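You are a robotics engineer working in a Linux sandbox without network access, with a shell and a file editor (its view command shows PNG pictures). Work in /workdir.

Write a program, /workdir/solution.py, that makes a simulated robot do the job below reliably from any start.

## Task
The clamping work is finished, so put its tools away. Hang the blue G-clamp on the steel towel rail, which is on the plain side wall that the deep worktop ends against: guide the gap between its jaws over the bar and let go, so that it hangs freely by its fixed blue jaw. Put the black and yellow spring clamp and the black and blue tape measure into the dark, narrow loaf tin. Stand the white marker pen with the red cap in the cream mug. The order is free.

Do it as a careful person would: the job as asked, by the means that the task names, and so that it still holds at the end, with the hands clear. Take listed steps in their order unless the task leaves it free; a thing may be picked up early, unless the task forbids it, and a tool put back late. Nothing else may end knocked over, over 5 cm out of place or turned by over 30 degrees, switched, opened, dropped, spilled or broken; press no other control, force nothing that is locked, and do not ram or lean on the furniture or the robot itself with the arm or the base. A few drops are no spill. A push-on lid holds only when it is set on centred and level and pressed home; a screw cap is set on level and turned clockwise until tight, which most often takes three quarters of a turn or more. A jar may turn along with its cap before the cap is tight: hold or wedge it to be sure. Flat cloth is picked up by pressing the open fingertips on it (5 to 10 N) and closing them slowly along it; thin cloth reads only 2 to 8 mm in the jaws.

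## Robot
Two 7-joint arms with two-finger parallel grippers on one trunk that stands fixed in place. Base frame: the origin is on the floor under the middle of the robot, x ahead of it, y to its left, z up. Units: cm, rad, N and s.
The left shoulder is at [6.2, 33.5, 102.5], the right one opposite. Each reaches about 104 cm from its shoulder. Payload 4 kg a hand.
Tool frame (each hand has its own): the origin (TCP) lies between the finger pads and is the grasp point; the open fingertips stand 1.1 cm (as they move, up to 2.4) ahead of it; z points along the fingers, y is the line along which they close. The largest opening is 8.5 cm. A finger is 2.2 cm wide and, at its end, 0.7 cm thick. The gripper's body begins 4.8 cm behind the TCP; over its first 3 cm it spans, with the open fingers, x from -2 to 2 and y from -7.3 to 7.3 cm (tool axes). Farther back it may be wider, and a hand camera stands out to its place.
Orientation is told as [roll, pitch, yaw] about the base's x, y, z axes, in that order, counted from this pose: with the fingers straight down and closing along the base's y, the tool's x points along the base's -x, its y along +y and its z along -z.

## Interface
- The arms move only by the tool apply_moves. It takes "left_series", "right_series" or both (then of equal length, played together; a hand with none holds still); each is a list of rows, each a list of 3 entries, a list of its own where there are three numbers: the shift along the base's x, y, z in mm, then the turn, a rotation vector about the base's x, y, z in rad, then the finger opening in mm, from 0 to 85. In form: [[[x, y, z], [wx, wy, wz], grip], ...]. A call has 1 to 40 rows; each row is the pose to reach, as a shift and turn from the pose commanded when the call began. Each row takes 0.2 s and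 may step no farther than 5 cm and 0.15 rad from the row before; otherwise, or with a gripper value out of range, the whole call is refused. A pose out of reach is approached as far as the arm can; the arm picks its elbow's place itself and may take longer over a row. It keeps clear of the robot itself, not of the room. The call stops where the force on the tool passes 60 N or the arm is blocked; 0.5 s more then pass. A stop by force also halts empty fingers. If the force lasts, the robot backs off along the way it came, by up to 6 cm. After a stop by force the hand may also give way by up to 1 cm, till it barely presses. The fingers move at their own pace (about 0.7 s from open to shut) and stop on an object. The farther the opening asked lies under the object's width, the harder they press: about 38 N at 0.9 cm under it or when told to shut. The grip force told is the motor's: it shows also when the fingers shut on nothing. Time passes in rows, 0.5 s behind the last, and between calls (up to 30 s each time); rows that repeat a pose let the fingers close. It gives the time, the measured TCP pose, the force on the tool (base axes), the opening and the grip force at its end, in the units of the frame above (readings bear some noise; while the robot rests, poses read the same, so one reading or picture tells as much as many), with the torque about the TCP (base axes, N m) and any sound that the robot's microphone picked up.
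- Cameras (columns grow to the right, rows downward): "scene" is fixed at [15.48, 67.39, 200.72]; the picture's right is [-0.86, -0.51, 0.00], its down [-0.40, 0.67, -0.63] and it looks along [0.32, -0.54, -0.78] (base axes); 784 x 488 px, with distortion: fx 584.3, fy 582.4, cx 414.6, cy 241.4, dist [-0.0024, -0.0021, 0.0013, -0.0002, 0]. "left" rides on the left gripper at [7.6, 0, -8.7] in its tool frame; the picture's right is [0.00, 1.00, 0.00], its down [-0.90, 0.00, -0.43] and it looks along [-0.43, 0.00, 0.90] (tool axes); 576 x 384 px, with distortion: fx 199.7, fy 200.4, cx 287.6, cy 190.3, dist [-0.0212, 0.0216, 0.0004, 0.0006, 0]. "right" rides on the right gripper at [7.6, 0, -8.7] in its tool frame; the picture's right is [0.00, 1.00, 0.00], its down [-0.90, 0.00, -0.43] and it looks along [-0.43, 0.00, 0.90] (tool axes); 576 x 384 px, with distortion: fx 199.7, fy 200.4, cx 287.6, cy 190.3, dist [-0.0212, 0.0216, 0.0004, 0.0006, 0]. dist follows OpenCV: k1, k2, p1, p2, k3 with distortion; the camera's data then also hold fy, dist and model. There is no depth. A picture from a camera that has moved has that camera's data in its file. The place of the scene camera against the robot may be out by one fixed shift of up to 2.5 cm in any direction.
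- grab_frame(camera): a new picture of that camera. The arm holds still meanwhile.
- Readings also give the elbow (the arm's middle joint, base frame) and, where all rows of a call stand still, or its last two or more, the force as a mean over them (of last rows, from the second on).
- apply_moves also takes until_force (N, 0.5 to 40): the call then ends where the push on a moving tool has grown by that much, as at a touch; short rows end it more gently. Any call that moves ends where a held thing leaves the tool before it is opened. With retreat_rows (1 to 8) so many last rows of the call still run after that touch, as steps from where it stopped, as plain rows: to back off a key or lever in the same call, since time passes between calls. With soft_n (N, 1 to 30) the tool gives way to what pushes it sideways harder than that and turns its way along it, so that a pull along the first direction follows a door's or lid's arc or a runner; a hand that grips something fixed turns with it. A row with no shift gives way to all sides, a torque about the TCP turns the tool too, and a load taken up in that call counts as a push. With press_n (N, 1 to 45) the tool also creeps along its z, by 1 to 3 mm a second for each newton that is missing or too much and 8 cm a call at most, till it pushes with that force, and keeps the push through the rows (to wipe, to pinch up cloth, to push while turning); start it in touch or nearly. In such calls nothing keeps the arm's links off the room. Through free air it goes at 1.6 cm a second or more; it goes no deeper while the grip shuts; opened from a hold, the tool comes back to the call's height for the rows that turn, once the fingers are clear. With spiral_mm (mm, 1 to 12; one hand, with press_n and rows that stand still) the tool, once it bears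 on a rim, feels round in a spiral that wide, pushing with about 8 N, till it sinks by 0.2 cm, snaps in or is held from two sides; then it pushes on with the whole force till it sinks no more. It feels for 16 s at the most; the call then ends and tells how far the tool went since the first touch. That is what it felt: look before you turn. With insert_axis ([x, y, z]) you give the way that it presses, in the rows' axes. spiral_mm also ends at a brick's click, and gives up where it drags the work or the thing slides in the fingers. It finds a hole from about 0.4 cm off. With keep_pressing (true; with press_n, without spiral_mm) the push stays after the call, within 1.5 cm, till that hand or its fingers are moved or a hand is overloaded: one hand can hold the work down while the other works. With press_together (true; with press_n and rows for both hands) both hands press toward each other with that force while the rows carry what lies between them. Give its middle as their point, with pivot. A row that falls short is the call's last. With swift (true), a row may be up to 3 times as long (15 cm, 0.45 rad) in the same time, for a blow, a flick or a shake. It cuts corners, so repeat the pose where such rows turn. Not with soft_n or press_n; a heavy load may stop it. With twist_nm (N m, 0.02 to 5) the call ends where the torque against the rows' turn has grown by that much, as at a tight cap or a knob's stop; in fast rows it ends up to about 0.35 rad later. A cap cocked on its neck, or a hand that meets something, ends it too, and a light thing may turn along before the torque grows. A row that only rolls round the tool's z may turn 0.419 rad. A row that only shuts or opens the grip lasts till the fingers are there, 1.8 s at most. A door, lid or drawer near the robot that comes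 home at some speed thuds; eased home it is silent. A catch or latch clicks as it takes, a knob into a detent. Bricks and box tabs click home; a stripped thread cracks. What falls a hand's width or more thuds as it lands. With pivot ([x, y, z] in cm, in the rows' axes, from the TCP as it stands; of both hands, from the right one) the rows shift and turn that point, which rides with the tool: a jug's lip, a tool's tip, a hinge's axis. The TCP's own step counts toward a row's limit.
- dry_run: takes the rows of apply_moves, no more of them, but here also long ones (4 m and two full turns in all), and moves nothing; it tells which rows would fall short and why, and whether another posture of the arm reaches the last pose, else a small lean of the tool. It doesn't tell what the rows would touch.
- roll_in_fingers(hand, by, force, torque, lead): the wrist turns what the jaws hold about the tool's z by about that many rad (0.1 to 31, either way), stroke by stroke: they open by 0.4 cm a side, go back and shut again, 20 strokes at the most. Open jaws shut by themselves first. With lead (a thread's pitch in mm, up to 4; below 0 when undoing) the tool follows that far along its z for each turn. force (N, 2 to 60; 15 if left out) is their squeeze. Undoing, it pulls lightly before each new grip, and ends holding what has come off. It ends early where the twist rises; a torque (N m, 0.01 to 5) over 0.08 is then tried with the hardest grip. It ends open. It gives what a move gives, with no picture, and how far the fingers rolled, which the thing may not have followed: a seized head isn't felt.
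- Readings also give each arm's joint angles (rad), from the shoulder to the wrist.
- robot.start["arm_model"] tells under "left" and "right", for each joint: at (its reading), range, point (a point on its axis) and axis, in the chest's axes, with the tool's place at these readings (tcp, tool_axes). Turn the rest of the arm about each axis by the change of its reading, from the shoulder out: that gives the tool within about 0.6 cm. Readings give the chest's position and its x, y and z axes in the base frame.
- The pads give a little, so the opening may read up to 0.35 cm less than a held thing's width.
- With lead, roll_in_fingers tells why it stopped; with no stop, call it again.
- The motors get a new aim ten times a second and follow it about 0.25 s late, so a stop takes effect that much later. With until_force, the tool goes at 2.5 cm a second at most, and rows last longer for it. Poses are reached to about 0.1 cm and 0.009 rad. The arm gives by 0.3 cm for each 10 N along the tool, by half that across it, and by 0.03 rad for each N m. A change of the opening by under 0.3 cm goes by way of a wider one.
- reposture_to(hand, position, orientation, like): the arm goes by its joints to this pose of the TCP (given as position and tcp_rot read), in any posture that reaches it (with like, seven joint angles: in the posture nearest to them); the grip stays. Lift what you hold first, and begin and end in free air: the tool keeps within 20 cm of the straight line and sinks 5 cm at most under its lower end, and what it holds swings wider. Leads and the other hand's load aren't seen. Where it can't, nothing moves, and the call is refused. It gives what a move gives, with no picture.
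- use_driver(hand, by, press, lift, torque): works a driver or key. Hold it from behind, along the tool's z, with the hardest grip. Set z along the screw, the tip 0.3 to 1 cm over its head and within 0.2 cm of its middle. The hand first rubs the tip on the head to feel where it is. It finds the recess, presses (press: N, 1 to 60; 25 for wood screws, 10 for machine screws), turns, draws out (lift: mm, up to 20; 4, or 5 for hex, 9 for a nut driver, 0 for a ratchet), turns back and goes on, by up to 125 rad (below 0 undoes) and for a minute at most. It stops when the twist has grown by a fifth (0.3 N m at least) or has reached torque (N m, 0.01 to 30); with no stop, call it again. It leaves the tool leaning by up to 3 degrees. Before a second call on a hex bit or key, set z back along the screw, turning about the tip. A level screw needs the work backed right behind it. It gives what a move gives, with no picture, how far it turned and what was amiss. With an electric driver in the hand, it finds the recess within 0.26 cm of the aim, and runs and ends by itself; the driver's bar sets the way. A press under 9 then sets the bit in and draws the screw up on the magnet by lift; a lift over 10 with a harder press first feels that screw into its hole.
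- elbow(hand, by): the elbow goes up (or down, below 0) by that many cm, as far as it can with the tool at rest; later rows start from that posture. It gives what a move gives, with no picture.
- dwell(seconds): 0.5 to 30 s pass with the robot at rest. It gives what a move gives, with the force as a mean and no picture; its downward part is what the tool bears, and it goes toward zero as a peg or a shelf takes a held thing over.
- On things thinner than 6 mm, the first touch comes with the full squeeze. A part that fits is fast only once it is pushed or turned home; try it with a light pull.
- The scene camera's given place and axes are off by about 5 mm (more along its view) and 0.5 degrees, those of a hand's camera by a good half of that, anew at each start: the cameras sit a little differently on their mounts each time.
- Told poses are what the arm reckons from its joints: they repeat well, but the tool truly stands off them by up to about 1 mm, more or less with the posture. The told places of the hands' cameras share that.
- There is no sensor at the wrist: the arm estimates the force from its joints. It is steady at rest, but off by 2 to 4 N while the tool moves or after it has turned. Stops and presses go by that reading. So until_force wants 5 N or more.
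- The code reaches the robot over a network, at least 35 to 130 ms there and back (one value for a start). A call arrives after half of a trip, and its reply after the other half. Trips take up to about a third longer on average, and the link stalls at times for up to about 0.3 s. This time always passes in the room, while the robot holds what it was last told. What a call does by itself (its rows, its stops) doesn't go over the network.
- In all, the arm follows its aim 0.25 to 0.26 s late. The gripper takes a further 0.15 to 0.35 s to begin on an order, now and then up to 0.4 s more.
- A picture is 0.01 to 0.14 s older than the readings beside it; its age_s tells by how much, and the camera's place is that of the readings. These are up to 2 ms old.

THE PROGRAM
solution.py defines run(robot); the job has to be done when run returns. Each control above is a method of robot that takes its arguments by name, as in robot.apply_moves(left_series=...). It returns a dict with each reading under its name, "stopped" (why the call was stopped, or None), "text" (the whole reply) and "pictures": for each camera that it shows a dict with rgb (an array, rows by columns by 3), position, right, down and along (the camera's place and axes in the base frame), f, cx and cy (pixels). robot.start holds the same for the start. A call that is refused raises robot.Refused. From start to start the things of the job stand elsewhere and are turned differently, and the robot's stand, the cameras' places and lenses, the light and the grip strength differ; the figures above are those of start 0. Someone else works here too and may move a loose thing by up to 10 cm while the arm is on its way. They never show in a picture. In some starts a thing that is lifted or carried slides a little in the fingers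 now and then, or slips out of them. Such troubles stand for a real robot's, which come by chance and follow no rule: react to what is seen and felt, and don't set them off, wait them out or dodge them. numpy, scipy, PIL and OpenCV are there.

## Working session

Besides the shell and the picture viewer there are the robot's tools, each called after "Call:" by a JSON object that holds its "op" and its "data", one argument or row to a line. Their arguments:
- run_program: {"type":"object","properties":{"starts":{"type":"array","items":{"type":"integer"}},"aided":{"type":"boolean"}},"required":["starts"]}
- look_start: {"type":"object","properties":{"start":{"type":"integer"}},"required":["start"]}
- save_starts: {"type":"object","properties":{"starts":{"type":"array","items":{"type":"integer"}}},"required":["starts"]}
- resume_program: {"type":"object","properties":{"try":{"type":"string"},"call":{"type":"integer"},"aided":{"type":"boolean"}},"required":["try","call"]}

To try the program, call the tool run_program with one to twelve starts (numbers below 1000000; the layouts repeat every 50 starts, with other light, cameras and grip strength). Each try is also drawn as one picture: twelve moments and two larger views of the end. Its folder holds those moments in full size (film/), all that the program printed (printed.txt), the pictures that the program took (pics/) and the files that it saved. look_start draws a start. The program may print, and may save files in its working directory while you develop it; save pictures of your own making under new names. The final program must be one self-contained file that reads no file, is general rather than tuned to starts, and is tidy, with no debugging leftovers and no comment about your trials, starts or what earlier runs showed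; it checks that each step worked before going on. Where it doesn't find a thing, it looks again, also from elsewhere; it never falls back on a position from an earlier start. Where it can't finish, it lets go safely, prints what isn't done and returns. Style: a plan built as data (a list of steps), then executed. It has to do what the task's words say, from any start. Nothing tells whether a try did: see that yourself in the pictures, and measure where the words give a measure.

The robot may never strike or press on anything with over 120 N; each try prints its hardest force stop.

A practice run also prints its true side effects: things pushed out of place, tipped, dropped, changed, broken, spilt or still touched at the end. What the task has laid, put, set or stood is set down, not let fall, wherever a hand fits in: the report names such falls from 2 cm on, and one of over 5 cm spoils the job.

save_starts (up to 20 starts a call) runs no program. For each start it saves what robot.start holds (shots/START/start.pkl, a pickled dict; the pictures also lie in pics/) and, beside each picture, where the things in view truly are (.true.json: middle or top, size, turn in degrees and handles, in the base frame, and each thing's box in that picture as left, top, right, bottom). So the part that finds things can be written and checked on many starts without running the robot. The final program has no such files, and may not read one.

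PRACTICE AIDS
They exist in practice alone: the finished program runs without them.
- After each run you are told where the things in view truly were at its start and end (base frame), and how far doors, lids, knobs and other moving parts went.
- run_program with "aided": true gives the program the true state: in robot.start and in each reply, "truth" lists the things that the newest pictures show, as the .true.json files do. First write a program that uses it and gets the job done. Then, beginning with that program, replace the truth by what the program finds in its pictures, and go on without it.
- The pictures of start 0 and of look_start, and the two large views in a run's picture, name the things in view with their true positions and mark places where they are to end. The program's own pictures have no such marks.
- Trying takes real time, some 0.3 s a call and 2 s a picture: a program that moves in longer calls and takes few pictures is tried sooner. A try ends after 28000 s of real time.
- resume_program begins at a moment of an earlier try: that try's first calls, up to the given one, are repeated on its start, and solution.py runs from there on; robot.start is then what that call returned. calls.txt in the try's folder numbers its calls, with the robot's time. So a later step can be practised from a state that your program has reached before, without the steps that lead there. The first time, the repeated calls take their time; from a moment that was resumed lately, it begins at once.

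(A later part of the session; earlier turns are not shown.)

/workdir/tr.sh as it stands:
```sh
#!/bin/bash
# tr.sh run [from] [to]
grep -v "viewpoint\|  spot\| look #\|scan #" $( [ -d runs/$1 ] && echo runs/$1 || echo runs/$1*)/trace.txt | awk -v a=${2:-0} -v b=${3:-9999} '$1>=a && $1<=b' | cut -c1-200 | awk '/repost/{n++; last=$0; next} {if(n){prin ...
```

```bash
cd /workdir; ./tr.sh 030_start63 60 420 | grep -v "mv .* w8.50\|confirm" | cut -c1-150 | head -120
```

```text
 71.2 32 repost r (85.4 -1.1 104.6 y33) w8.50/0 F [-0. -1. 3.] x3
 73.6 33 mv r (85.3 -1.0 104.6 y33) w4.23/0 F [ 0. -0. 4.] 
 77.7 33 mv r (83.1 -2.7 96.6 y33) w4.23/0 F [-0. 1. -2.] 
 81.3 34 mv r (85.5 -1.1 92.5 y32) w4.23/0 F [-2. 2. 1.] 
 82.9 34 mv r (85.6 -1.2 92.6 y32) w2.21/19 F [-1. 1. 1.] 
 84.8 34 mv r (85.2 -1.2 96.0 y33) w2.07/19 F [ 1. 0. -5.] 
 86.8 34 mv r (85.3 -1.2 104.6 y33) w1.36/19 F [ 0. -1. -0.] 
 86.8 34 fit_load #10r d10.42 at[2.7 4.1 1.3] z[-0.91 -0.19 -0.36] y[-0.04 0.93 -0.38]
 86.8 36 PLACE towel rail right c20.2 lean27 w1.4 (80.1 -59.2 102.6 y134)
 86.8 37 HANDOVER at[-3.6 0.1 0.6] z[0. 0. 1.] y[1. 0. 0.]
 86.8 40 REFUSED right from [0.321, 0.969, -0.009, 0.534, -0.178, 0.967, 0.302] to [0.07, 0.85, -0.19, 0.76, -0.88, 1.23, -0.6] other [0.044, -0.253, 
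 95.2 40 repost r (78.9 0.3 106.4 y-8) w1.36/19 F [-1. -1. -3.] x1
 97.2 40 dwell after: stopped (right hand): the held thing left the tool; the commanded pose is now the measured one
 99.9 40 mv r (73.2 1.9 113.5 y-23) w2.00/0 F [-1. 0. -1.] 
 99.9 40 !!!!! hang the G-clamp on the towel rail: the G-clamp left the fingers
 107.8 43 repost r (65.3 6.1 111.0 y38) w8.50/0 F [1. 2. 1.] x1
 107.8 51 PICK G-clamp left c10.2 lean12 w7.7 at[0.2 1. 0.8] z[-0.21 -0. 0.98] y[-0. -1. -0.] bite0.51
 127.0 51 repost l (71.5 12.8 103.5 y-40) w8.50/0 F [ 0. -2. 3.] x4
 138.8 55 mv l (71.4 12.4 91.6 y-41) w7.91/19 F [2. 2. 2.] 
 140.8 55 mv l (71.2 12.3 95.0 y-41) w7.75/15 F [-0. 0. -7.] 
 142.2 55 dwell after: stopped in row 5 (left hand): the held thing left the tool; the commanded pose is now the measured one
 144.8 55 mv l (71.4 12.3 99.6 y-41) w2.00/0 F [ 0. 1. -0.] 
 144.8 55 !!!!! hang the G-clamp on the towel rail: the G-clamp left the fingers
 152.5 58 repost l (67.7 18.2 111.6 y-78) w8.50/0 F [-1. 0. -2.] x1
 152.5 67 PICK G-clamp left c10.2 lean0 w7.7 at[0.4 1. 1.1] z[0. 0. 1.] y[-0. 1. 0.] bite0.62
 176.7 68 repost l (68.5 13.6 103.4 y124) w8.50/0 F [-1. 2. -1.] x5
 187.6 71 mv l (69.3 12.9 91.5 y125) w7.47/19 F [-1. 0. 2.] 
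 189.6 71 mv l (69.3 13.0 94.8 y124) w7.36/1 F [ 1. 1. -1.] 
 190.7 71 dwell after: stopped in row 3 (left hand): the held thing left the tool; the commanded pose is now the measured one
 193.4 71 mv l (69.3 12.9 97.0 y124) w2.00/0 F [1. 1. 1.] 
 193.4 71 !!!!! hang the G-clamp on the towel rail: the G-clamp left the fingers
 197.2 73 mv l (69.3 12.9 97.0 y124) w8.49/0 F [1. 1. 1.] 
 201.2 73 repost l (66.8 7.6 115.0 y58) w8.49/0 F [ 2. -1. 1.] x1
 201.2 82 PICK G-clamp left c10.0 lean21 w2.3 at[-3.6 0.1 0.1] z[-0. 0.21 0.98] y[-1. 0. -0.] bite1.04
 211.9 82 repost l (69.8 9.1 104.5 y37) w8.49/0 F [ 0. -2. 3.] x1
 215.9 84 mv l (69.8 9.1 104.5 y37) w4.28/0 F [ 1. -2. 2.] 
 219.3 84 mv l (69.4 9.0 97.4 y38) w4.28/0 F [-0. 1. -0.] 
 223.2 85 mv l (69.8 9.3 92.5 y39) w4.28/0 F [ 0. -1. 1.] 
 224.7 85 mv l (69.8 9.3 92.6 y39) w2.23/20 F [ 0. -2. 2.] 
 229.1 85 mv l (69.3 10.1 106.5 y41) w2.16/19 F [ 2. -2. -6.] 
 230.8 85 mv l (69.3 10.1 115.0 y41) w2.16/20 F [ 2. -0. -5.] 
 230.8 86 fit_load #23l d3.62 at[-3.5 -0.1 -0.4] z[-0.19 0.57 0.8 ] y[-0.98 -0.02 -0.21]
 230.8 86 PLACE towel rail None 
 230.8 88 HANDOVER at[ 2.4 3.7 -0.6] z[ 0. 0. -1.] y[-0. 1. 0.]
 243.8 88 repost r (65.4 6.5 111.3 y7) w8.50/0 F [-1. 1. -1.] x4
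 243.8 90 fit_load #24l #25r d0.51 at[-3.5 0.1 -0.5] z[-0.2 0.62 0.76] y[-0.97 -0.02 -0.24]
 246.8 90 mv r (65.4 6.5 111.3 y7) w4.16/0 F [-1. 1. -0.] 
 247.7 90 mv r (64.9 6.4 111.5 y5) w4.16/0 F [ 2. 1. -1.] 
 251.6 90 mv r (64.5 14.4 111.3 y5) w4.16/0 F [-2. -3. 0.] 
 253.1 90 mv r (64.6 14.4 111.2 y4) w2.16/19 F [ 1. -3. 0.] 
 254.6 90 mv l (65.4 17.3 118.2 y54) w4.21/0 F [ 2. -0. 0.] 
 256.4 90 mv l (60.5 23.3 120.5 y54) w4.21/0 F [ 3. -2. 1.] 
 265.0 90 repost l (31.0 32.8 130.6 y-91) w4.21/0 F [ 0. -0. -1.] x3
 265.0 91 fit_load #26r d13.28 at[ 1.6 3.4 -0.8] z[ 0.57 0.54 -0.62] y[-0.44 0.84 0.33]
 265.0 91 PLACE towel rail None 
 265.0 91 HANDOVER None
 265.0 91 !!!!! hang the G-clamp on the towel rail: the right hand has no way to the towel rail in this grasp
 265.0 91 ===== False
 265.0 91 ===== set down what is held
 265.0 93 fit_load #27r d0.86 at[ 1.4 3.2 -0.5] z[ 0.6 0.51 -0.62] y[-0.41 0.86 0.31]
 265.0 94 PLACE worktop right c4.3 lean39 w2.2 (67.6 12.2 92.8 y0)
 265.0 104 HANDOVER None
 294.9 107 repost r (68.0 14.6 104.9 y-170) w2.07/19 F [ 0. -1. -3.] x6
 294.9 108 fit_load #28l #29r d8.16 at[1.9 2.6 0.4] z[ 0.14 0.48 -0.86] y[-0.07 0.88 0.48]
 294.9 108 PLACE worktop right c3.4 lean24 w2.1 (67.6 8.2 91.2 y0)
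 300.3 110 repost r (69.4 10.2 104.7 y179) w2.07/20 F [-0. -2. -6.] x2
 300.3 111 fit_load #30l #31r d10.68 at[1.9 2.8 0.3] z[0.39 0.92 0.08] y[-0.09 -0.05 0.99]
 300.3 111 PLACE worktop right c4.5 lean64 w2.1 (71.6 8.2 92.9 y0)
 306.1 111 repost r (72.8 9.4 104.3 y161) w2.07/19 F [-1. -2. -2.] x2
 306.1 113 fit_load #32l #33r d1.68 at[1.8 3.9 0.3] z[0.34 0.94 0.07] y[-0.07 -0.05 1. ]
 306.1 113 PLACE worktop right c4.9 lean63 w2.1 (71.6 8.2 92.9 y0)
 308.6 113 mv r (72.9 10.4 103.8 y164) w2.07/20 F [ 1. -2. -4.] 
 310.7 113 mv r (72.9 10.4 99.7 y164) w2.07/19 F [-2. 3. -4.] 
 312.6 113 mv r (72.9 10.4 96.4 y164) w2.07/19 F [-0. 0. -1.] 
 314.6 113 dwell after: stopped in row 7 (right hand): the force on the tool changed by as much as was asked; the commanded pose now lies on the row's
 315.9 113 mv r (72.9 10.4 95.6 y164) w2.12/20 F [-1. 1. -2.] 
 317.3 113 mv r (72.9 10.4 95.7 y164) w4.07/0 F [1. 2. 1.] 
 320.0 113 mv r (71.2 6.2 106.0 y164) w4.07/0 F [ 1. -0. -0.] 
 320.0 113 ===== True
 320.0 113 ===== put the spring clamp into the loaf tin
 323.1 113 mv r (71.2 6.2 106.0 y164) w8.49/0 F [ 1. -0. 1.] 
 323.1 125 PICK spring clamp left c5.1 lean24 w1.5 at[-2.2 -2.7 0.2] z[ 0.4 0.09 -0.91] y[-0.22 0.97 0. ] bite0.87
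 348.5 126 repost l (53.9 17.4 104.8 y155) w8.50/0 F [-1. 5. -2.] x6
 348.5 137 PICK spring clamp left c5.0 lean24 w1.5 at[-2.2 -2.7 0.2] z[ 0.4 0.09 -0.91] y[-0.22 0.97 0. ] bite0.87
 363.3 138 mv l (54.5 18.2 104.8 y147) w3.52/0 F [-0. 4. -3.] 
 367.0 138 mv l (52.6 18.7 97.2 y147) w3.52/0 F [ 0. 2. -0.] 
 370.4 138 mv l (54.5 18.1 92.8 y147) w3.52/0 F [ 0. -1. -0.] 
 371.9 138 mv l (54.5 18.1 92.9 y147) w1.63/19 F [ 0. -2. 1.] 
 375.8 138 mv l (57.4 21.0 96.2 y147) w2.00/0 F [-1. -2. -1.] 
 375.8 138 !!!!! put the spring clamp into the loaf tin: the spring clamp left the fingers
 377.6 138 mv l (57.4 20.9 104.8 y147) w2.00/0 F [ 1. -2. -1.] 
 384.9 139 repost l (66.7 40.8 115.4 y-105) w8.50/0 F [ 0. -5. 2.] x2
 384.9 141 at_home #37l spring clamp True (64.5 25.5 91.7 y-49) (65.0 29.0 91.7 y-155) m0.18 v0.65 o-0.05
 384.9 141 ===== True
 384.9 141 ===== put the tape measure into the loaf tin
 384.9 149 PICK tape measure left c1.9 lean12 w3.5 at[ 0.2 0. -0.1] z[ 0.21 0. -0.98] y[-0. 1. 0.] bite1.79
 400.5 149 repost l (42.7 33.1 106.8 y-27) w8.50/0 F [ 1. -6. 2.] x2
 403.3 151 mv l (42.7 33.1 106.7 y-27) w5.52/0 F [ 0. -5. 2.] 
 406.7 151 mv l (43.2 33.0 99.6 y-21) w5.52/0 F [-0. 1. 2.] 
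 406.7 151 !!!!! put the tape measure into the loaf tin: the tape measure is no longer where it was
 408.8 151 mv l (42.8 33.2 106.8 y-26) w5.52/0 F [0. 1. 0.] 
 412.5 152 repost l (38.3 37.2 115.1 y-31) w8.50/0 F [-1. -0. -0.] x1
 412.5 164 PICK tape measure left c1.6 lean12 w3.5 at[-0.2 -0. -0.1] z[-0.21 -0. -0.98] y[-0. 1. 0.] bite1.79
```

```bash
cd /workdir && ./tr.sh 030_start55 60 260 | grep -v "mv .* w8.50\|confirm" | cut -c1-150 | head -50; echo; ./tr.sh 030_start102 60 290 | grep -v "mv .* w8.50\|confirm" | cut -c1-150 | head -70
```

```text
 71.8 27 repost l (79.9 9.8 103.8 y-24) w8.50/0 F [8. 2. 0.] x3
 82.0 28 mv l (79.8 9.8 91.8 y-22) w7.60/41 F [ 0. 2. -1.] 
 84.1 28 dwell after: stopped in row 7 (left hand): the held thing left the tool; the commanded pose is now the measured one
 86.8 28 mv l (79.9 9.6 95.0 y-23) w1.99/0 F [ 1. -0. -2.] 
 86.8 28 !!!!! hang the G-clamp on the towel rail: the G-clamp left the fingers
 88.8 28 mv l (79.8 9.8 103.7 y-23) w1.99/0 F [-1. 1. -2.] 
 93.7 30 repost l (71.7 8.0 113.3 y-9) w8.50/0 F [ 1. 1. -3.] x1
 93.7 38 PICK G-clamp left c12.6 lean24 w7.7 at[ 0.7 1. -0.6] z[ 0.41 0. -0.91] y[-0. 1. 0.] bite0.41
 112.3 38 repost l (80.1 9.8 103.8 y156) w8.50/0 F [-8. -2. -0.] x3
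 125.0 42 mv l (80.3 9.4 91.9 y155) w7.56/41 F [1. 1. 2.] 
 127.0 42 mv l (80.2 9.1 95.0 y154) w7.51/38 F [ 0. 0. -6.] 
 128.8 42 mv l (80.4 9.4 103.8 y154) w7.51/38 F [-2. 0. -6.] 
 128.8 43 fit_load #15l d0.68 at[ 0.6 1. -0.4] z[ 0.38 0.1 -0.92] y[0.02 0.99 0.12]
 128.8 43 PLACE towel rail None 
 128.8 46 HANDOVER at[-3.6 -0. 0.6] z[ 0. -0.21 0.98] y[1. 0. 0.]
 137.0 47 dwell after: stopped (left hand): the held thing left the tool; the commanded pose is now the measured one
 139.8 47 mv l (81.4 4.8 115.7 y110) w1.99/0 F [ 1. -1. -1.] 
 139.8 47 !!!!! hang the G-clamp on the towel rail: the G-clamp left the fingers
 163.0 54 repost r (88.4 -14.2 110.6 y-19) w8.50/0 F [-1. -3. 3.] x5
 163.0 55 !!!!! hang the G-clamp on the towel rail: no grasp of the G-clamp leads to the towel rail
 167.0 55 repost r (83.3 -20.7 111.5 y25) w8.50/0 F [ 0. -2. 2.] x1
 167.0 57 !!!!! hang the G-clamp on the towel rail: no grasp of the G-clamp leads to the towel rail
 170.9 57 repost r (88.3 -20.9 107.8 y-1) w8.50/0 F [-1. -2. 2.] x1
 170.9 59 !!!!! hang the G-clamp on the towel rail: no grasp of the G-clamp leads to the towel rail
 170.9 59 ===== False
 170.9 59 ===== set down what is held
 170.9 59 ===== True
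 170.9 59 ===== put the spring clamp into the loaf tin
 177.0 59 repost l (53.6 42.6 113.3 y-38) w8.50/0 F [ 7. 0. -3.] x2
 177.0 66 PICK spring clamp left c4.8 lean16 w1.5 at[-2.1 2.7 0.2] z[-0.2 0.05 -0.98] y[-0.22 -0.97 -0. ] bite0.65
 197.6 66 repost l (66.0 23.1 104.9 y-172) w8.50/0 F [-3. -1. -0.] x5
 200.3 67 mv l (66.0 23.1 105.0 y-172) w3.48/0 F [-2. 1. -1.] 
 203.9 67 mv l (65.3 21.2 97.6 y-174) w3.48/0 F [ 1. -2. 3.] 
 207.4 67 mv l (66.2 22.5 93.0 y-174) w3.48/0 F [-1. 1. -1.] 
 209.0 67 mv l (66.2 22.5 93.0 y-174) w1.60/42 F [-1. 1. 0.] 
 211.0 67 mv l (66.2 22.3 96.4 y-173) w1.60/42 F [-0. -1. -2.] 
 212.8 67 mv l (66.2 22.4 104.9 y-174) w1.60/42 F [-0. 2. -2.] 
 212.8 68 fit_load #24l d0.74 at[-2.1 2.7 0.9] z[-0.21 0.05 -0.98] y[-0.22 -0.97 0. ]
 212.8 69 PLACE loaf tin left c3.4 lean23 w1.6 (57.4 40.5 92.7 y-44)
 231.8 70 repost r (39.7 20.2 110.5 y118) w8.50/0 F [-0. -2. 0.] x5
 231.8 71 fit_load #25l #26r d0.73 at[-1.9 2.7 0.6] z[-0.24 0.05 -0.97] y[-0.22 -0.97 -0. ]
 231.8 72 PLACE loaf tin left c3.5 lean33 w1.6 (54.0 43.9 93.0 y-40)
 236.5 73 repost l (54.5 45.9 107.9 y-49) w1.60/42 F [ 5. 2. -3.] x2
 236.5 73 fit_load #27l #28r d0.32 at[-1.7 2.6 0.8] z[-0.24 0.06 -0.97] y[-0.22 -0.97 0. ]
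 236.5 74 PLACE loaf tin left c2.4 lean33 w1.6 (54.0 43.9 93.0 y-40)
 238.5 74 mv l (54.5 45.7 108.2 y-49) w1.60/43 F [ 5. 3. -4.] 
 240.7 74 mv l (54.5 45.7 104.0 y-49) w1.60/43 F [ 1. -3. 0.] 
 242.7 74 mv l (54.5 45.7 100.7 y-49) w1.60/42 F [ 1. 2. -0.] 
 248.6 74 mv l (54.6 45.6 95.5 y-49) w1.60/42 F [-1. -1. 1.] 
 250.7 74 mv l (54.6 45.6 95.4 y-49) w3.60/0 F [-3. -2. -2.] 

 60.8 20 repost l (74.9 47.3 109.8 y14) w8.50/0 F [-5. -0. 4.] x1
 60.8 22 ===== True
 60.8 22 ===== hang the G-clamp on the towel rail
 60.8 29 PICK G-clamp right c15.4 lean33 w2.3 at[-3.6 -0.1 0.2] z[-0. 0.59 -0.81] y[1. 0. 0.] bite0.84
 82.1 29 repost r (84.9 -23.8 104.6 y-35) w8.50/0 F [ 0. 0. -0.] x4
 85.1 30 mv r (84.9 -23.8 104.6 y-35) w4.29/0 F [ 1. 0. -1.] 
 89.0 30 mv r (82.6 -21.8 96.9 y-31) w4.29/0 F [-0. -1. 1.] 
 92.3 30 mv r (84.1 -22.7 94.4 y-31) w4.33/0 F [ 1. -1. 1.] stopped in row 12 (right hand): the force on the tool changed by as much as was asked; the
 92.3 30 !!!!! hang the G-clamp on the towel rail: the right hand met something 2.0 cm before its aim
 94.9 30 mv r (84.7 -23.8 104.5 y-35) w4.29/0 F [ 0. 1. -1.] 
 96.5 37 PICK G-clamp right c16.0 lean33 w2.3 at[-3.6 -0.1 0.2] z[-0. 0.59 -0.81] y[1. 0. 0.] bite0.84
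 105.8 37 mv r (84.8 -23.2 104.6 y-34) w4.33/0 F [ 0. 2. -0.] 
 109.6 37 mv r (82.8 -21.8 96.9 y-32) w4.33/0 F [-0. -2. -0.] 
 112.9 38 mv r (84.2 -22.7 94.2 y-33) w4.33/0 F [-0. 1. 1.] stopped in row 11 (right hand): the force on the tool changed by as much as was asked; the
 112.9 38 !!!!! hang the G-clamp on the towel rail: the right hand met something 1.9 cm before its aim
 115.2 38 mv r (84.6 -23.2 104.6 y-34) w4.33/0 F [-0. -0. 0.] 
 117.1 38 mv r (84.6 -23.2 104.6 y-34) w8.46/0 F [1. 1. 2.] 
 117.1 44 PICK G-clamp right c16.6 lean36 w7.7 at[-0.5 1. -0.4] z[-0.59 -0. -0.81] y[ 0. -1. -0.] bite0.32
 128.4 45 repost r (84.2 -27.6 103.8 y-118) w8.46/0 F [-0. 0. 1.] x2
 133.1 46 mv r (83.3 -29.8 95.8 y-121) w8.46/0 F [2. 1. 2.] 
 136.8 46 mv r (84.8 -27.4 91.7 y-120) w8.46/0 F [-1. -1. -4.] 
 138.7 46 mv r (84.8 -27.4 91.8 y-120) w7.64/22 F [-1. -0. -1.] 
 141.1 46 mv r (86.9 -27.4 95.1 y-116) w7.60/22 F [-2. -1. -7.] 
 142.8 46 mv r (86.8 -27.3 103.8 y-113) w7.60/22 F [-1. -1. -7.] 
 142.8 47 fit_load #16r d1.25 at[-0.8 1.1 -0.9] z[-0.57 0.06 -0.82] y[ 0.01 -1. -0.08]
 142.8 47 PLACE towel rail None 
 142.8 49 HANDOVER at[4.7 3.7 0.6] z[0.21 0. 0.98] y[-0. 1. 0.]
 162.7 50 repost l (70.5 -0.5 118.6 y-168) w8.50/0 F [-2. 2. 3.] x6
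 162.7 51 fit_load #17l #18r d0.27 at[-0.8 1.1 -1. ] z[-0.57 0.08 -0.82] y[-0.01 -1. -0.09]
 165.8 51 mv l (70.6 -0.5 118.6 y-168) w4.25/0 F [-3. 3. 3.] 
 166.6 51 mv l (70.6 -0.5 118.5 y-168) w4.25/0 F [ 1. -1. -1.] 
 170.5 51 mv l (72.2 -8.5 118.6 y-168) w4.25/0 F [-0. 1. -0.] 
 172.1 51 mv l (72.2 -8.4 118.6 y-168) w2.15/23 F [-0. 1. 3.] 
 192.8 52 repost r (30.9 -32.9 130.6 y91) w8.50/0 F [-3. 0. -2.] x5
 192.8 53 fit_load #19l d0.97 at[4.3 3.7 1. ] z[ 0.17 -0.09 0.98] y[-0.01 1. 0.09]
 192.8 53 PLACE towel rail None 
 192.8 56 HANDOVER at[-0.7 1. -1.9] z[ 0. 0. -1.] y[-0. 1. 0.]
 205.0 57 repost r (62.6 -18.6 126.3 y1) w8.50/0 F [-2. -2. -2.] x3
 205.0 59 fit_load #20l #21r d1.08 at[4.3 3.7 1.1] z[ 0.24 -0.1 0.97] y[-0.04 0.99 0.11]
 213.4 59 mv r (62.4 -10.3 126.3 y6) w7.64/22 F [2. 1. 2.] 
 214.8 59 mv l (60.7 -10.6 121.2 y168) w4.21/0 F [2. 1. 1.] 
 216.6 59 mv l (61.7 -2.7 121.7 y168) w4.21/0 F [2. 1. 1.] 
 231.1 60 repost l (31.0 32.8 130.6 y-91) w4.21/0 F [-2. -2. 2.] x5
 231.1 61 fit_load #22r d0.56 at[-0.9 1. -2. ] z[ 0.04 -0.02 -1. ] y[-0.02 1. -0.02]
 231.1 66 PLACE towel rail right c3.9 lean82 w7.6 (18.5 -67.4 103.4 y-22)
 249.8 70 repost r (19.0 -56.0 104.9 y160) w7.57/21 F [0. 0. 2.] x4
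 249.8 71 fit_load #23l #24r d0.72 at[-0.8 0.9 -2.1] z[ 0.01 -0.09 -1. ] y[ 0.01 1. -0.09]
 249.8 71 PLACE towel rail right c4.3 lean70 w7.6 (17.3 -67.4 103.7 y-11)
 252.3 71 mv r (17.7 -55.9 105.2 y166) w7.57/21 F [1. 2. 1.] 
 254.3 71 mv r (17.7 -59.5 105.0 y167) w7.57/21 F [-0. -0. -1.] 
 257.7 71 mv r (17.7 -66.4 104.5 y167) w7.57/21 F [-1. -0. 0.] 
 260.4 71 dwell after: stopped in row 11 (right hand): the force on the tool changed by as much as was asked; the commanded pose now lies on the row's
 261.7 71 mv r (17.6 -66.4 103.0 y166) w7.53/21 F [ 2. -0. 0.] 
 278.1 73 repost r (24.2 -49.3 107.2 y-31) w8.50/0 F [1. 3. 1.] x3
 278.1 73 at_home #25r G-clamp True (19.8 -67.9 103.1 y-167) (19.8 -67.9 103.1 y-167) m0.87 v1.00 o0.53
 278.1 73 ===== True
 278.1 73 ===== put the spring clamp into the loaf tin
 278.1 83 PICK spring clamp left c7.3 lean13 w1.5 at[-2.1 -2.7 0. ] z[ 0.2 0.05 -0.98] y[ 0.22 -0.97 0. ] bite0.97
```

```bash
cd /workdir && ls && wc -l src/*.py && cat src/j_job.py
```

```text
build.sh
creep.py
dev.py
dev_hooks.py
drops.py
ds1.py
e1.py
e2.py
e3.py
e4.py
ed.py
exp1.py
exp2.py
exp3.py
exp4.py
exp5.py
exp_a.py
exp_s.py
exp_t.py
g40.sh
land.py
lib.py
mkres.py
mont.py
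only_g.py
ov.py
pics
runs
sb.sh
shots
solution.py
src
src_019
src_022
start0
stats.py
stats2.py
study.py
t1.py
t10.py
t11.py
t12.py
t2.py
t3.py
t4.py
t5.py
t6.py
t7.py
t8.py
t9.py
tab.py
tconf.py
tin.py
tp1.py
tp2.py
tp3.py
tp4.py
tr.sh
tr1.py
ttilt.py
tv1.py
tv2.py
tv3.py
tv4.py
view
wid.py
xlib.py
   209 src/a_geometry.py
   176 src/b_robot.py
   154 src/c_shapes.py
   245 src/d_vision.py
    81 src/e_rail.py
   138 src/f_rig.py
   187 src/g_scene.py
   510 src/h_planner.py
   136 src/i_eyes.py
   400 src/j_job.py
  2236 total


# ------------------------------------------------------------------ the job

TOUCH = 9.0
ATTEMPTS = 5
RAIL_LOOKS = [(48, (0, 0.8, 0.6)), (34, (0.3, 1, 0.1)), (32, (-0.3, 0.5, 1)), (36, (-0.3, 1, 0.4)), (36, (0.3, 0.7, 0.8))]
HOME_LOOKS = {RAIL: [(0.8, 1, 0.3), (-0.8, 1, 0.3)], TIN: [(0, 0, 1), (0.3, 0.2, 1)], MUG: [(0.4, 0, 1), (-0.4, 0, 1)]}
# How far beyond its reckoned place of rest a load is lowered, and how far before it a touch is taken for that place.
LANDINGS = {RAIL: (1.5, 1.3), TIN: (0.7, 1.5), MUG: (1.2, 2.5), SPARE_PLACE: (2.0, 5.0)}
SQUARE = np.array([(x, y, 0) for x in (-1, 0, 1) for y in (-1, 0, 1)], float)


class Job:
    """Carries out the steps of the plan."""

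    def __init__(self, robot):
        self.rig, self.scene = Rig(robot), Scene()
        self.planner, self.eyes = Planner(self.rig, self.scene), Eyes(self.rig, self.scene)
        self.ways_out = {hand: [] for hand in HANDS}
        self.rough, self.landings = {}, []

    def carry_out(self, step):
        """Tries a step until it works, and tells whether it did."""
        for _ in range(ATTEMPTS):
            try:
                for hand in HANDS:
                    self.withdraw(hand)
                step.action(self, *step.subjects)
                return True
            except Exception as setback:
                print(f"{step.title}: {setback}")
                if isinstance(setback, Dropped):
                    self.scene.last_seen[setback.name] = setback.pose
                if isinstance(setback, DeadEnd):
                    break
        return False

    # Moving

    def is_near(self, stroke):
        distance, angle = apart(self.rig.tool(stroke.hand), stroke.keys[0])
        return distance < 4 and angle < 0.25 and abs(self.rig.joints(stroke.hand) - stroke.posture).max() < 0.4

    def go(self, stroke):
        """Brings a hand to the beginning of a stroke."""
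        if self.is_near(stroke):
            if max(np.array(apart(self.rig.tool(stroke.hand), stroke.keys[0])) * [1, 15]) > 0.3:
                self.rig.slide(stroke.hand, stroke.keys[:1])
            return
        route = self.planner.route(stroke.hand, stroke.posture)
        if route is None:
            raise Blocked(f"no free way was found for the {stroke.hand} arm")
        self.rig.swing(stroke.hand, route, stroke.keys[0])

    def park(self, hand):
        """Parks an arm, and first the other one if that is in its way."""
        try:
            self.go(self.planner.parked[hand])
        except Blocked:
            self.go(self.planner.parked[other(hand)])
            self.go(self.planner.parked[hand])

    def open_free_hands(self):
        for hand in HANDS:
            if hand not in self.rig.loads:
                self.rig.set_grip(hand, WIDE_OPEN)

    def feel(self, hand, pose, leeway=0.5, step=1.0, touch=TOUCH):
        """Moves in where it may touch, noting the way out; a touch is welcome only within leeway of the pose."""
        self.ways_out[hand].insert(0, self.rig.tool(hand))
        touched = self.rig.slide(hand, [pose], step, touch)
        short = apart(self.rig.tool(hand), pose)[0]
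        if touched and short > leeway:
            raise Setback(f"the {hand} hand met something {short:.1f} cm before its aim")
        return touched

    def withdraw(self, hand):
        """Takes a hand's way out; if that is cut short, its end is kept for one more try."""
        way = self.ways_out[hand]
        if way:
            self.ways_out[hand] = way[1:][-1:]
            self.rig.slide(hand, way, step=1.5)
            self.ways_out[hand] = []

    def view(self, points, distance, direction, leeway=np.pi, **options):
        """Takes a picture of the points with the hand that is best placed for it, an empty one if possible."""
        self.open_free_hands()
        strokes = [self.planner.viewpoint(hand, points, distance, direction, leeway) for hand in HANDS]
        burdens = {hand: 0.8 + 0.4 * self.rig.weight(hand) for hand in self.rig.loads}
        stroke = min(filter(None, strokes), key=lambda stroke: stroke.cost + burdens.get(stroke.hand, 0), default=None)
        if stroke:
            self.go(stroke)
            return self.rig.look(stroke.hand, **options)

    # Finding things

    def survey(self):
        """Gets a rough idea of the room from the scene camera, with the arms in two places."""
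        for _ in range(2):
            picture = self.rig.look("scene")
            self.eyes.scan(picture, WITHIN_REACH)
            if self.scene.rail is None:
                self.eyes.add_rail_view(picture, afresh=True)
            self.stand_clear()
        self.rough = dict(self.scene.poses)

    def look_round(self):
        """Seeks the rail with the hands' cameras, from the middle of the room outward."""
        for heading in np.radians([-60, -110, -20, 60, 110, 20]):
            outward = turn(Z, heading)
            points = carry(shift(30, 0, 110) @ outward @ shift(55 * X), 15 * SQUARE)
            picture = self.view(points, 55, 0.8 * Z - outward[:3, 0], masking_loads=True)
            if picture and self.eyes.add_rail_view(picture, afresh=True):
                return
        raise Setback("the rail was not seen in any direction")

    def locate_rail(self):
        """Fixes the rail from three near views."""
        if not self.eyes.rail_views:
            self.look_round()
        good = 0
        for distance, direction in RAIL_LOOKS:
            picture = self.view(self.scene.landmarks(RAIL), distance, self.scene.rail[:3, :3] @ direction, masking_loads=True)
            if picture and self.eyes.add_rail_view(picture, afresh=good < 2):
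                good += 1
            if good == 3:
                self.scene.doubted.discard(RAIL)
                return
        self.eyes.rail_views = []
        raise Setback("the hands' cameras did not bear out the place of the rail")

    def locate(self, name):
        """Fixes a resting thing from above, searching for it if it is not where it was thought to be."""
        if name == RAIL:
            return self.locate_rail()
        for looks, place in enumerate(self.search_places(name)):
            if name in self.scene.poses:
                picture = self.view(self.scene.landmarks(name), 32, Z, leeway=0.6)
            else:
                picture = self.view(np.r_[place, WORKTOP] + 12 * SQUARE, 42, Z)
            if picture is None:
                continue
            if name in self.scene.poses and self.eyes.spot(name, picture).match < SURE:
                self.scene.forget(name)
            self.eyes.scan(picture, place + 28 * SQUARE[:, :2])
            if name in self.eyes.refresh(picture, whole=max(0.85 - 0.08 * looks, 0.55)):
                return
        raise DeadEnd(f"the {name} was not found")

    def search_places(self, name):
        """Where to look for a thing: where it is thought to be, else ever farther from where it was last seen."""
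        known = [self.scene.last_seen[name]] if name in self.scene.last_seen else list(self.scene.poses.values())
        origin = np.mean([pose[:2, 3] for pose in known] or [(60, 0)], axis=0)
        places = sorted([origin, *WITHIN_REACH], key=lambda place: (not self.scene.on_worktop(place), np.linalg.norm(place - origin)))
        if name not in self.scene.poses:
            self.eyes.scan(self.rig.look("scene"), WITHIN_REACH)
        for _ in range(8):
            yield self.scene.poses[name][:2, 3] if name in self.scene.poses else places.pop(0)

    def check_place(self, name, pictures, tolerance):
        """Makes sure that a thing still rests where it did, with the scene camera if the pictures do not show it."""
        stays = self.eyes.confirm(name, pictures, tolerance)
        if stays is None:
            stays = self.eyes.confirm(name, [self.rig.look("scene")], 2.2)
        if stays is False:
            self.scene.doubted.add(name)
            raise Setback(f"the {name} is no longer where it was")

    def locate_things(self):
        """Fixes every thing with a hand's camera, and learns from that how far the scene camera is out."""
        self.scene.doubted |= set(SEEK_ORDER)
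        for name in sorted(SEEK_ORDER, key=lambda name: (name not in self.scene.poses, name != TIN)):
            if name in self.scene.doubted:
                self.locate(name)
            errors = [self.scene.poses[each][:3, 3] - pose[:3, 3] for each, pose in self.rough.items()
                      if each in self.scene.poses and each not in self.scene.doubted]
            if len(errors) > 2:
                self.rig.scene_shift = np.median(errors, axis=0) * [1, 1, 0]

    # Taking hold

    def hover(self, name, home):
        """Brings a hand over a thing and looks, until the planned grasp fits what it sees."""
        for _ in range(4):
            stroke, load = self.planner.pick(name, home)
            planned = self.scene.poses[name]
            self.park(other(stroke.hand))
            self.go(stroke)
            picture = self.rig.look(stroke.hand)
            self.eyes.refresh(picture, reach=35)
            sighting = self.eyes.spot(name, picture, CLEAR_LEAD)
            if sighting.match < SURE or sighting.visible < 0.5:
                self.locate(name)
                continue
            self.scene.move(name, sighting.pose)
            stroke.keys = sighting.pose @ inverse(planned) @ stroke.keys
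            if displacement(SHAPES[name], planned, sighting.pose) < 2 and self.planner.still_clear(stroke, name):
                return stroke, load
        raise Setback(f"the {name} was never where the hand had aimed")

    def pinch(self, stroke, name):
        """Shuts the fingers, and opens them again if they do not stop at the thing's width."""
        self.rig.set_grip(stroke.hand, 0.0)
        width = self.rig.opening(stroke.hand)
        if not -0.75 < width - stroke.width < 0.6:
            self.rig.set_grip(stroke.hand, stroke.opening)
            raise Setback(f"the fingers shut to {width:.1f} cm where the {name} should be {stroke.width:.1f} cm wide")
        return width

    def fetch(self, name, home):
        """Picks a thing up from the worktop."""
        self.scene.doubted.add(name)
        self.open_free_hands()
        stroke, load = self.hover(name, home)
        hand, (_, near, grasp, *rising, high) = stroke.hand, stroke.keys
        self.rig.set_grip(hand, stroke.opening)
        self.feel(hand, near)
        self.check_place(name, [self.rig.look(hand)], 1.0)
        self.planner.tried_holds[name].append((load.pose, stroke.width))
        self.feel(hand, grasp, leeway=0.7, step=0.4)
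        width = self.pinch(stroke, name)
        self.scene.taken_from[name] = self.scene.poses.pop(name)
        self.rig.loads[hand] = load
        self.ways_out[hand] = [high]
        self.rig.slide(hand, rising, step=1.0)
        if abs(self.rig.opening(hand) - width) > 0.45:
            self.rig.slide(hand, rising[::-1] + [grasp], 1.0, TOUCH)
            del self.rig.loads[hand]
            self.rig.set_grip(hand, stroke.opening)
            raise Setback(f"the {name} turned in the fingers and was laid down again")
        self.withdraw(hand)

    def hand_over(self, giving, taking, load):
        """Passes a thing to the other hand, for a grasp that suits its home."""
        giver, taker = giving.hand, taking.hand
        name, planned = load.name, taking.keys[1] @ load.pose
        self.open_free_hands()
        self.go(giving)
        self.go(taking)
        self.eyes.fit_load(giver, [self.rig.look(hand) for hand in HANDS])
        if displacement(SHAPES[name], planned, self.rig.held(giver)) > 3:
            raise Setback(f"the {name} has shifted in the fingers")
        before, grasp = self.rig.held(giver) @ inverse(planned) @ taking.keys
        self.rig.set_grip(taker, taking.opening)
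        self.feel(taker, before)
        self.feel(taker, grasp, leeway=0.8)
        self.pinch(taking, name)
        self.rig.loads = {taker: load}
        self.ways_out = {taker: [], giver: [giving.keys[1]]}
        self.rig.set_grip(giver, giving.opening)
        self.withdraw(giver)

    # Putting down

    def plan_delivery(self, home):
        """The stroke that takes the load home, after passing it between the hands where that is better."""
        for passes_left in (2, 1, 0):
            hand, = self.rig.loads
            self.park(other(hand))
            self.eyes.fit_load(hand, [self.rig.look(hand)])
            stroke = self.planner.place(hand, home)
            limit = stroke.cost if stroke else np.inf
            passing = self.planner.handover(hand, home, limit, last=passes_left == 1) if passes_left and limit > HANDOVER_COST + 1.5 else None
            if not passing:
                break
            self.hand_over(*passing)
        if not stroke:
            raise DeadEnd(f"the {hand} hand has no way to the {home} in this grasp")
        return stroke

    def post_watcher(self, stroke, home):
        """Has the free hand look across the plane in which the load can slip, at the load and its home."""
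        watcher, load = other(stroke.hand), self.rig.loads[stroke.hand]
        points = np.vstack([carry(self.rig.held(stroke.hand), SHAPES[load.name].middles[::2]), self.scene.landmarks(home)])
        across = stroke.keys[0][:3, 1] * [1, 1, 0]
        across *= np.sign(across @ (self.rig.arms[watcher].shoulder - points.mean(axis=0)))
        self.open_free_hands()
        post = self.planner.viewpoint(watcher, points, 36, across + 0.9 * Z, beside=stroke)
        if post:
            self.go(post)

    def line_up(self, stroke, home):
        """Brings the load before its home and corrects its aim by what the cameras show there."""
        hand = stroke.hand
        self.go(stroke)
        if home in SHAPES:
            self.post_watcher(stroke, home)
        for _ in range(4):
            pictures = [self.rig.look(each) for each in HANDS]
            self.eyes.fit_load(hand, pictures)
            if home in SHAPES:
                self.check_place(home, pictures, 1.2)
            stroke = self.planner.place(hand, home, stroke)
            if not stroke:
                raise Setback(f"the {hand} hand has no way to the {home} any more")
            arrived = self.is_near(stroke)
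            self.go(stroke)
            if arrived:
                return stroke
        raise Setback("the load kept shifting in the fingers")

    def let_go(self, stroke, home):
        """Lowers the load until it is borne, opens the fingers and draws the hand back."""
        hand, (_, entry, low, rest, back, away) = stroke.hand, stroke.keys
        name, (beyond, early) = self.rig.loads[hand].name, LANDINGS[home]
        early += 0.6 * self.landings.count(name) * (home != RAIL)
        self.landings.append(name)
        self.scene.doubted.add(home)
        self.feel(hand, entry)
        self.feel(hand, low)
        borne = self.feel(hand, shift(-beyond * Z) @ rest, leeway=beyond + early, step=0.2, touch=6.0)
        if home == RAIL and not borne:
            raise Setback("the rail did not take the clamp's weight")
        if home in SHAPES:
            self.check_place(home, [self.rig.look(each) for each in HANDS], 2.0)
        self.scene.doubted.discard(home)
        self.scene.poses[name] = self.scene.last_seen[name] = self.rig.held(hand)
        self.scene.homes[name] = home
        del self.rig.loads[hand]
        self.ways_out[hand] = [self.rig.tool(hand) @ inverse(rest) @ back, away]
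        self.rig.set_grip(hand, stroke.opening)
        self.withdraw(hand)

    def deliver(self, home):
        self.let_go(self.line_up(self.plan_delivery(home), home), home)

    def is_home(self, name, home):
        """Looks whether a thing that was last seen near its home is there, from a second side if need be."""
        frame = self.scene.rail if home == RAIL else self.scene.poses[home]
        if name in self.scene.last_seen and cdist([self.scene.last_seen[name][:2, 3]], self.scene.landmarks(home)[:, :2]).min() < 11:
            for direction in HOME_LOOKS[home]:
                points = self.scene.landmarks(name if home == RAIL and name in self.scene.poses else home)
                picture = self.view(points, 30, frame[:3, :3] @ direction)
                if self.eyes.at_home(name, home, picture or self.rig.look("scene")):
                    return True
        self.scene.forget(name)
        return False

    # The steps of the plan

    def put_away(self, name, home):
        if home in self.scene.doubted or (home in SHAPES and home not in self.scene.poses):
            self.locate(home)
        if not self.rig.loads:
            if (name in self.scene.homes or name not in self.scene.poses) and self.is_home(name, home):
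                return
            if name in self.scene.doubted or name not in self.scene.poses:
                self.locate(name)
            self.fetch(name, home)
        self.deliver(home)
        if not self.is_home(name, home):
            raise Setback(f"the pictures do not show the {name} at the {home}")

    def empty_hands(self):
        """Sets down what is still held, where it was taken from."""
        for name in [load.name for load in self.rig.loads.values()]:
            self.deliver(SPARE_PLACE)
            self.scene.forget(name)

    def stand_clear(self):
        for hand in HANDS:
            self.park(hand)


@dataclass
class Step:
    title: str
    action: callable
    subjects: tuple = ()


PLAN = [
    Step("survey the room", Job.survey),
    Step("locate the towel rail", Job.locate_rail),
    Step("locate the things on the worktop", Job.locate_things),
    Step("hang the G-clamp on the towel rail", Job.put_away, (G_CLAMP, RAIL)),
    Step("put the spring clamp into the loaf tin", Job.put_away, (SPRING_CLAMP, TIN)),
    Step("put the tape measure into the loaf tin", Job.put_away, (TAPE, TIN)),
    Step("stand the marker pen in the mug", Job.put_away, (MARKER, MUG)),
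    Step("take the hands clear", Job.stand_clear),
]
LET_GO_SAFELY = Step("set down what is held", Job.empty_hands)


def run(robot):
    job, waiting = Job(robot), PLAN
    for _ in range(3):
        failed = []
        for step in waiting:
            if not job.carry_out(step):
                failed.append(step)
                if not job.carry_out(LET_GO_SAFELY):
                    print("Not done:", "; ".join(each.title for each in [LET_GO_SAFELY] + waiting[waiting.index(step):]))
                    return
        if not failed:
            print("All the tools are put away.")
            return
        waiting = [step for step in PLAN if step in failed or step is PLAN[-1]]
    print("Not done:", "; ".join(step.title for step in failed))
```

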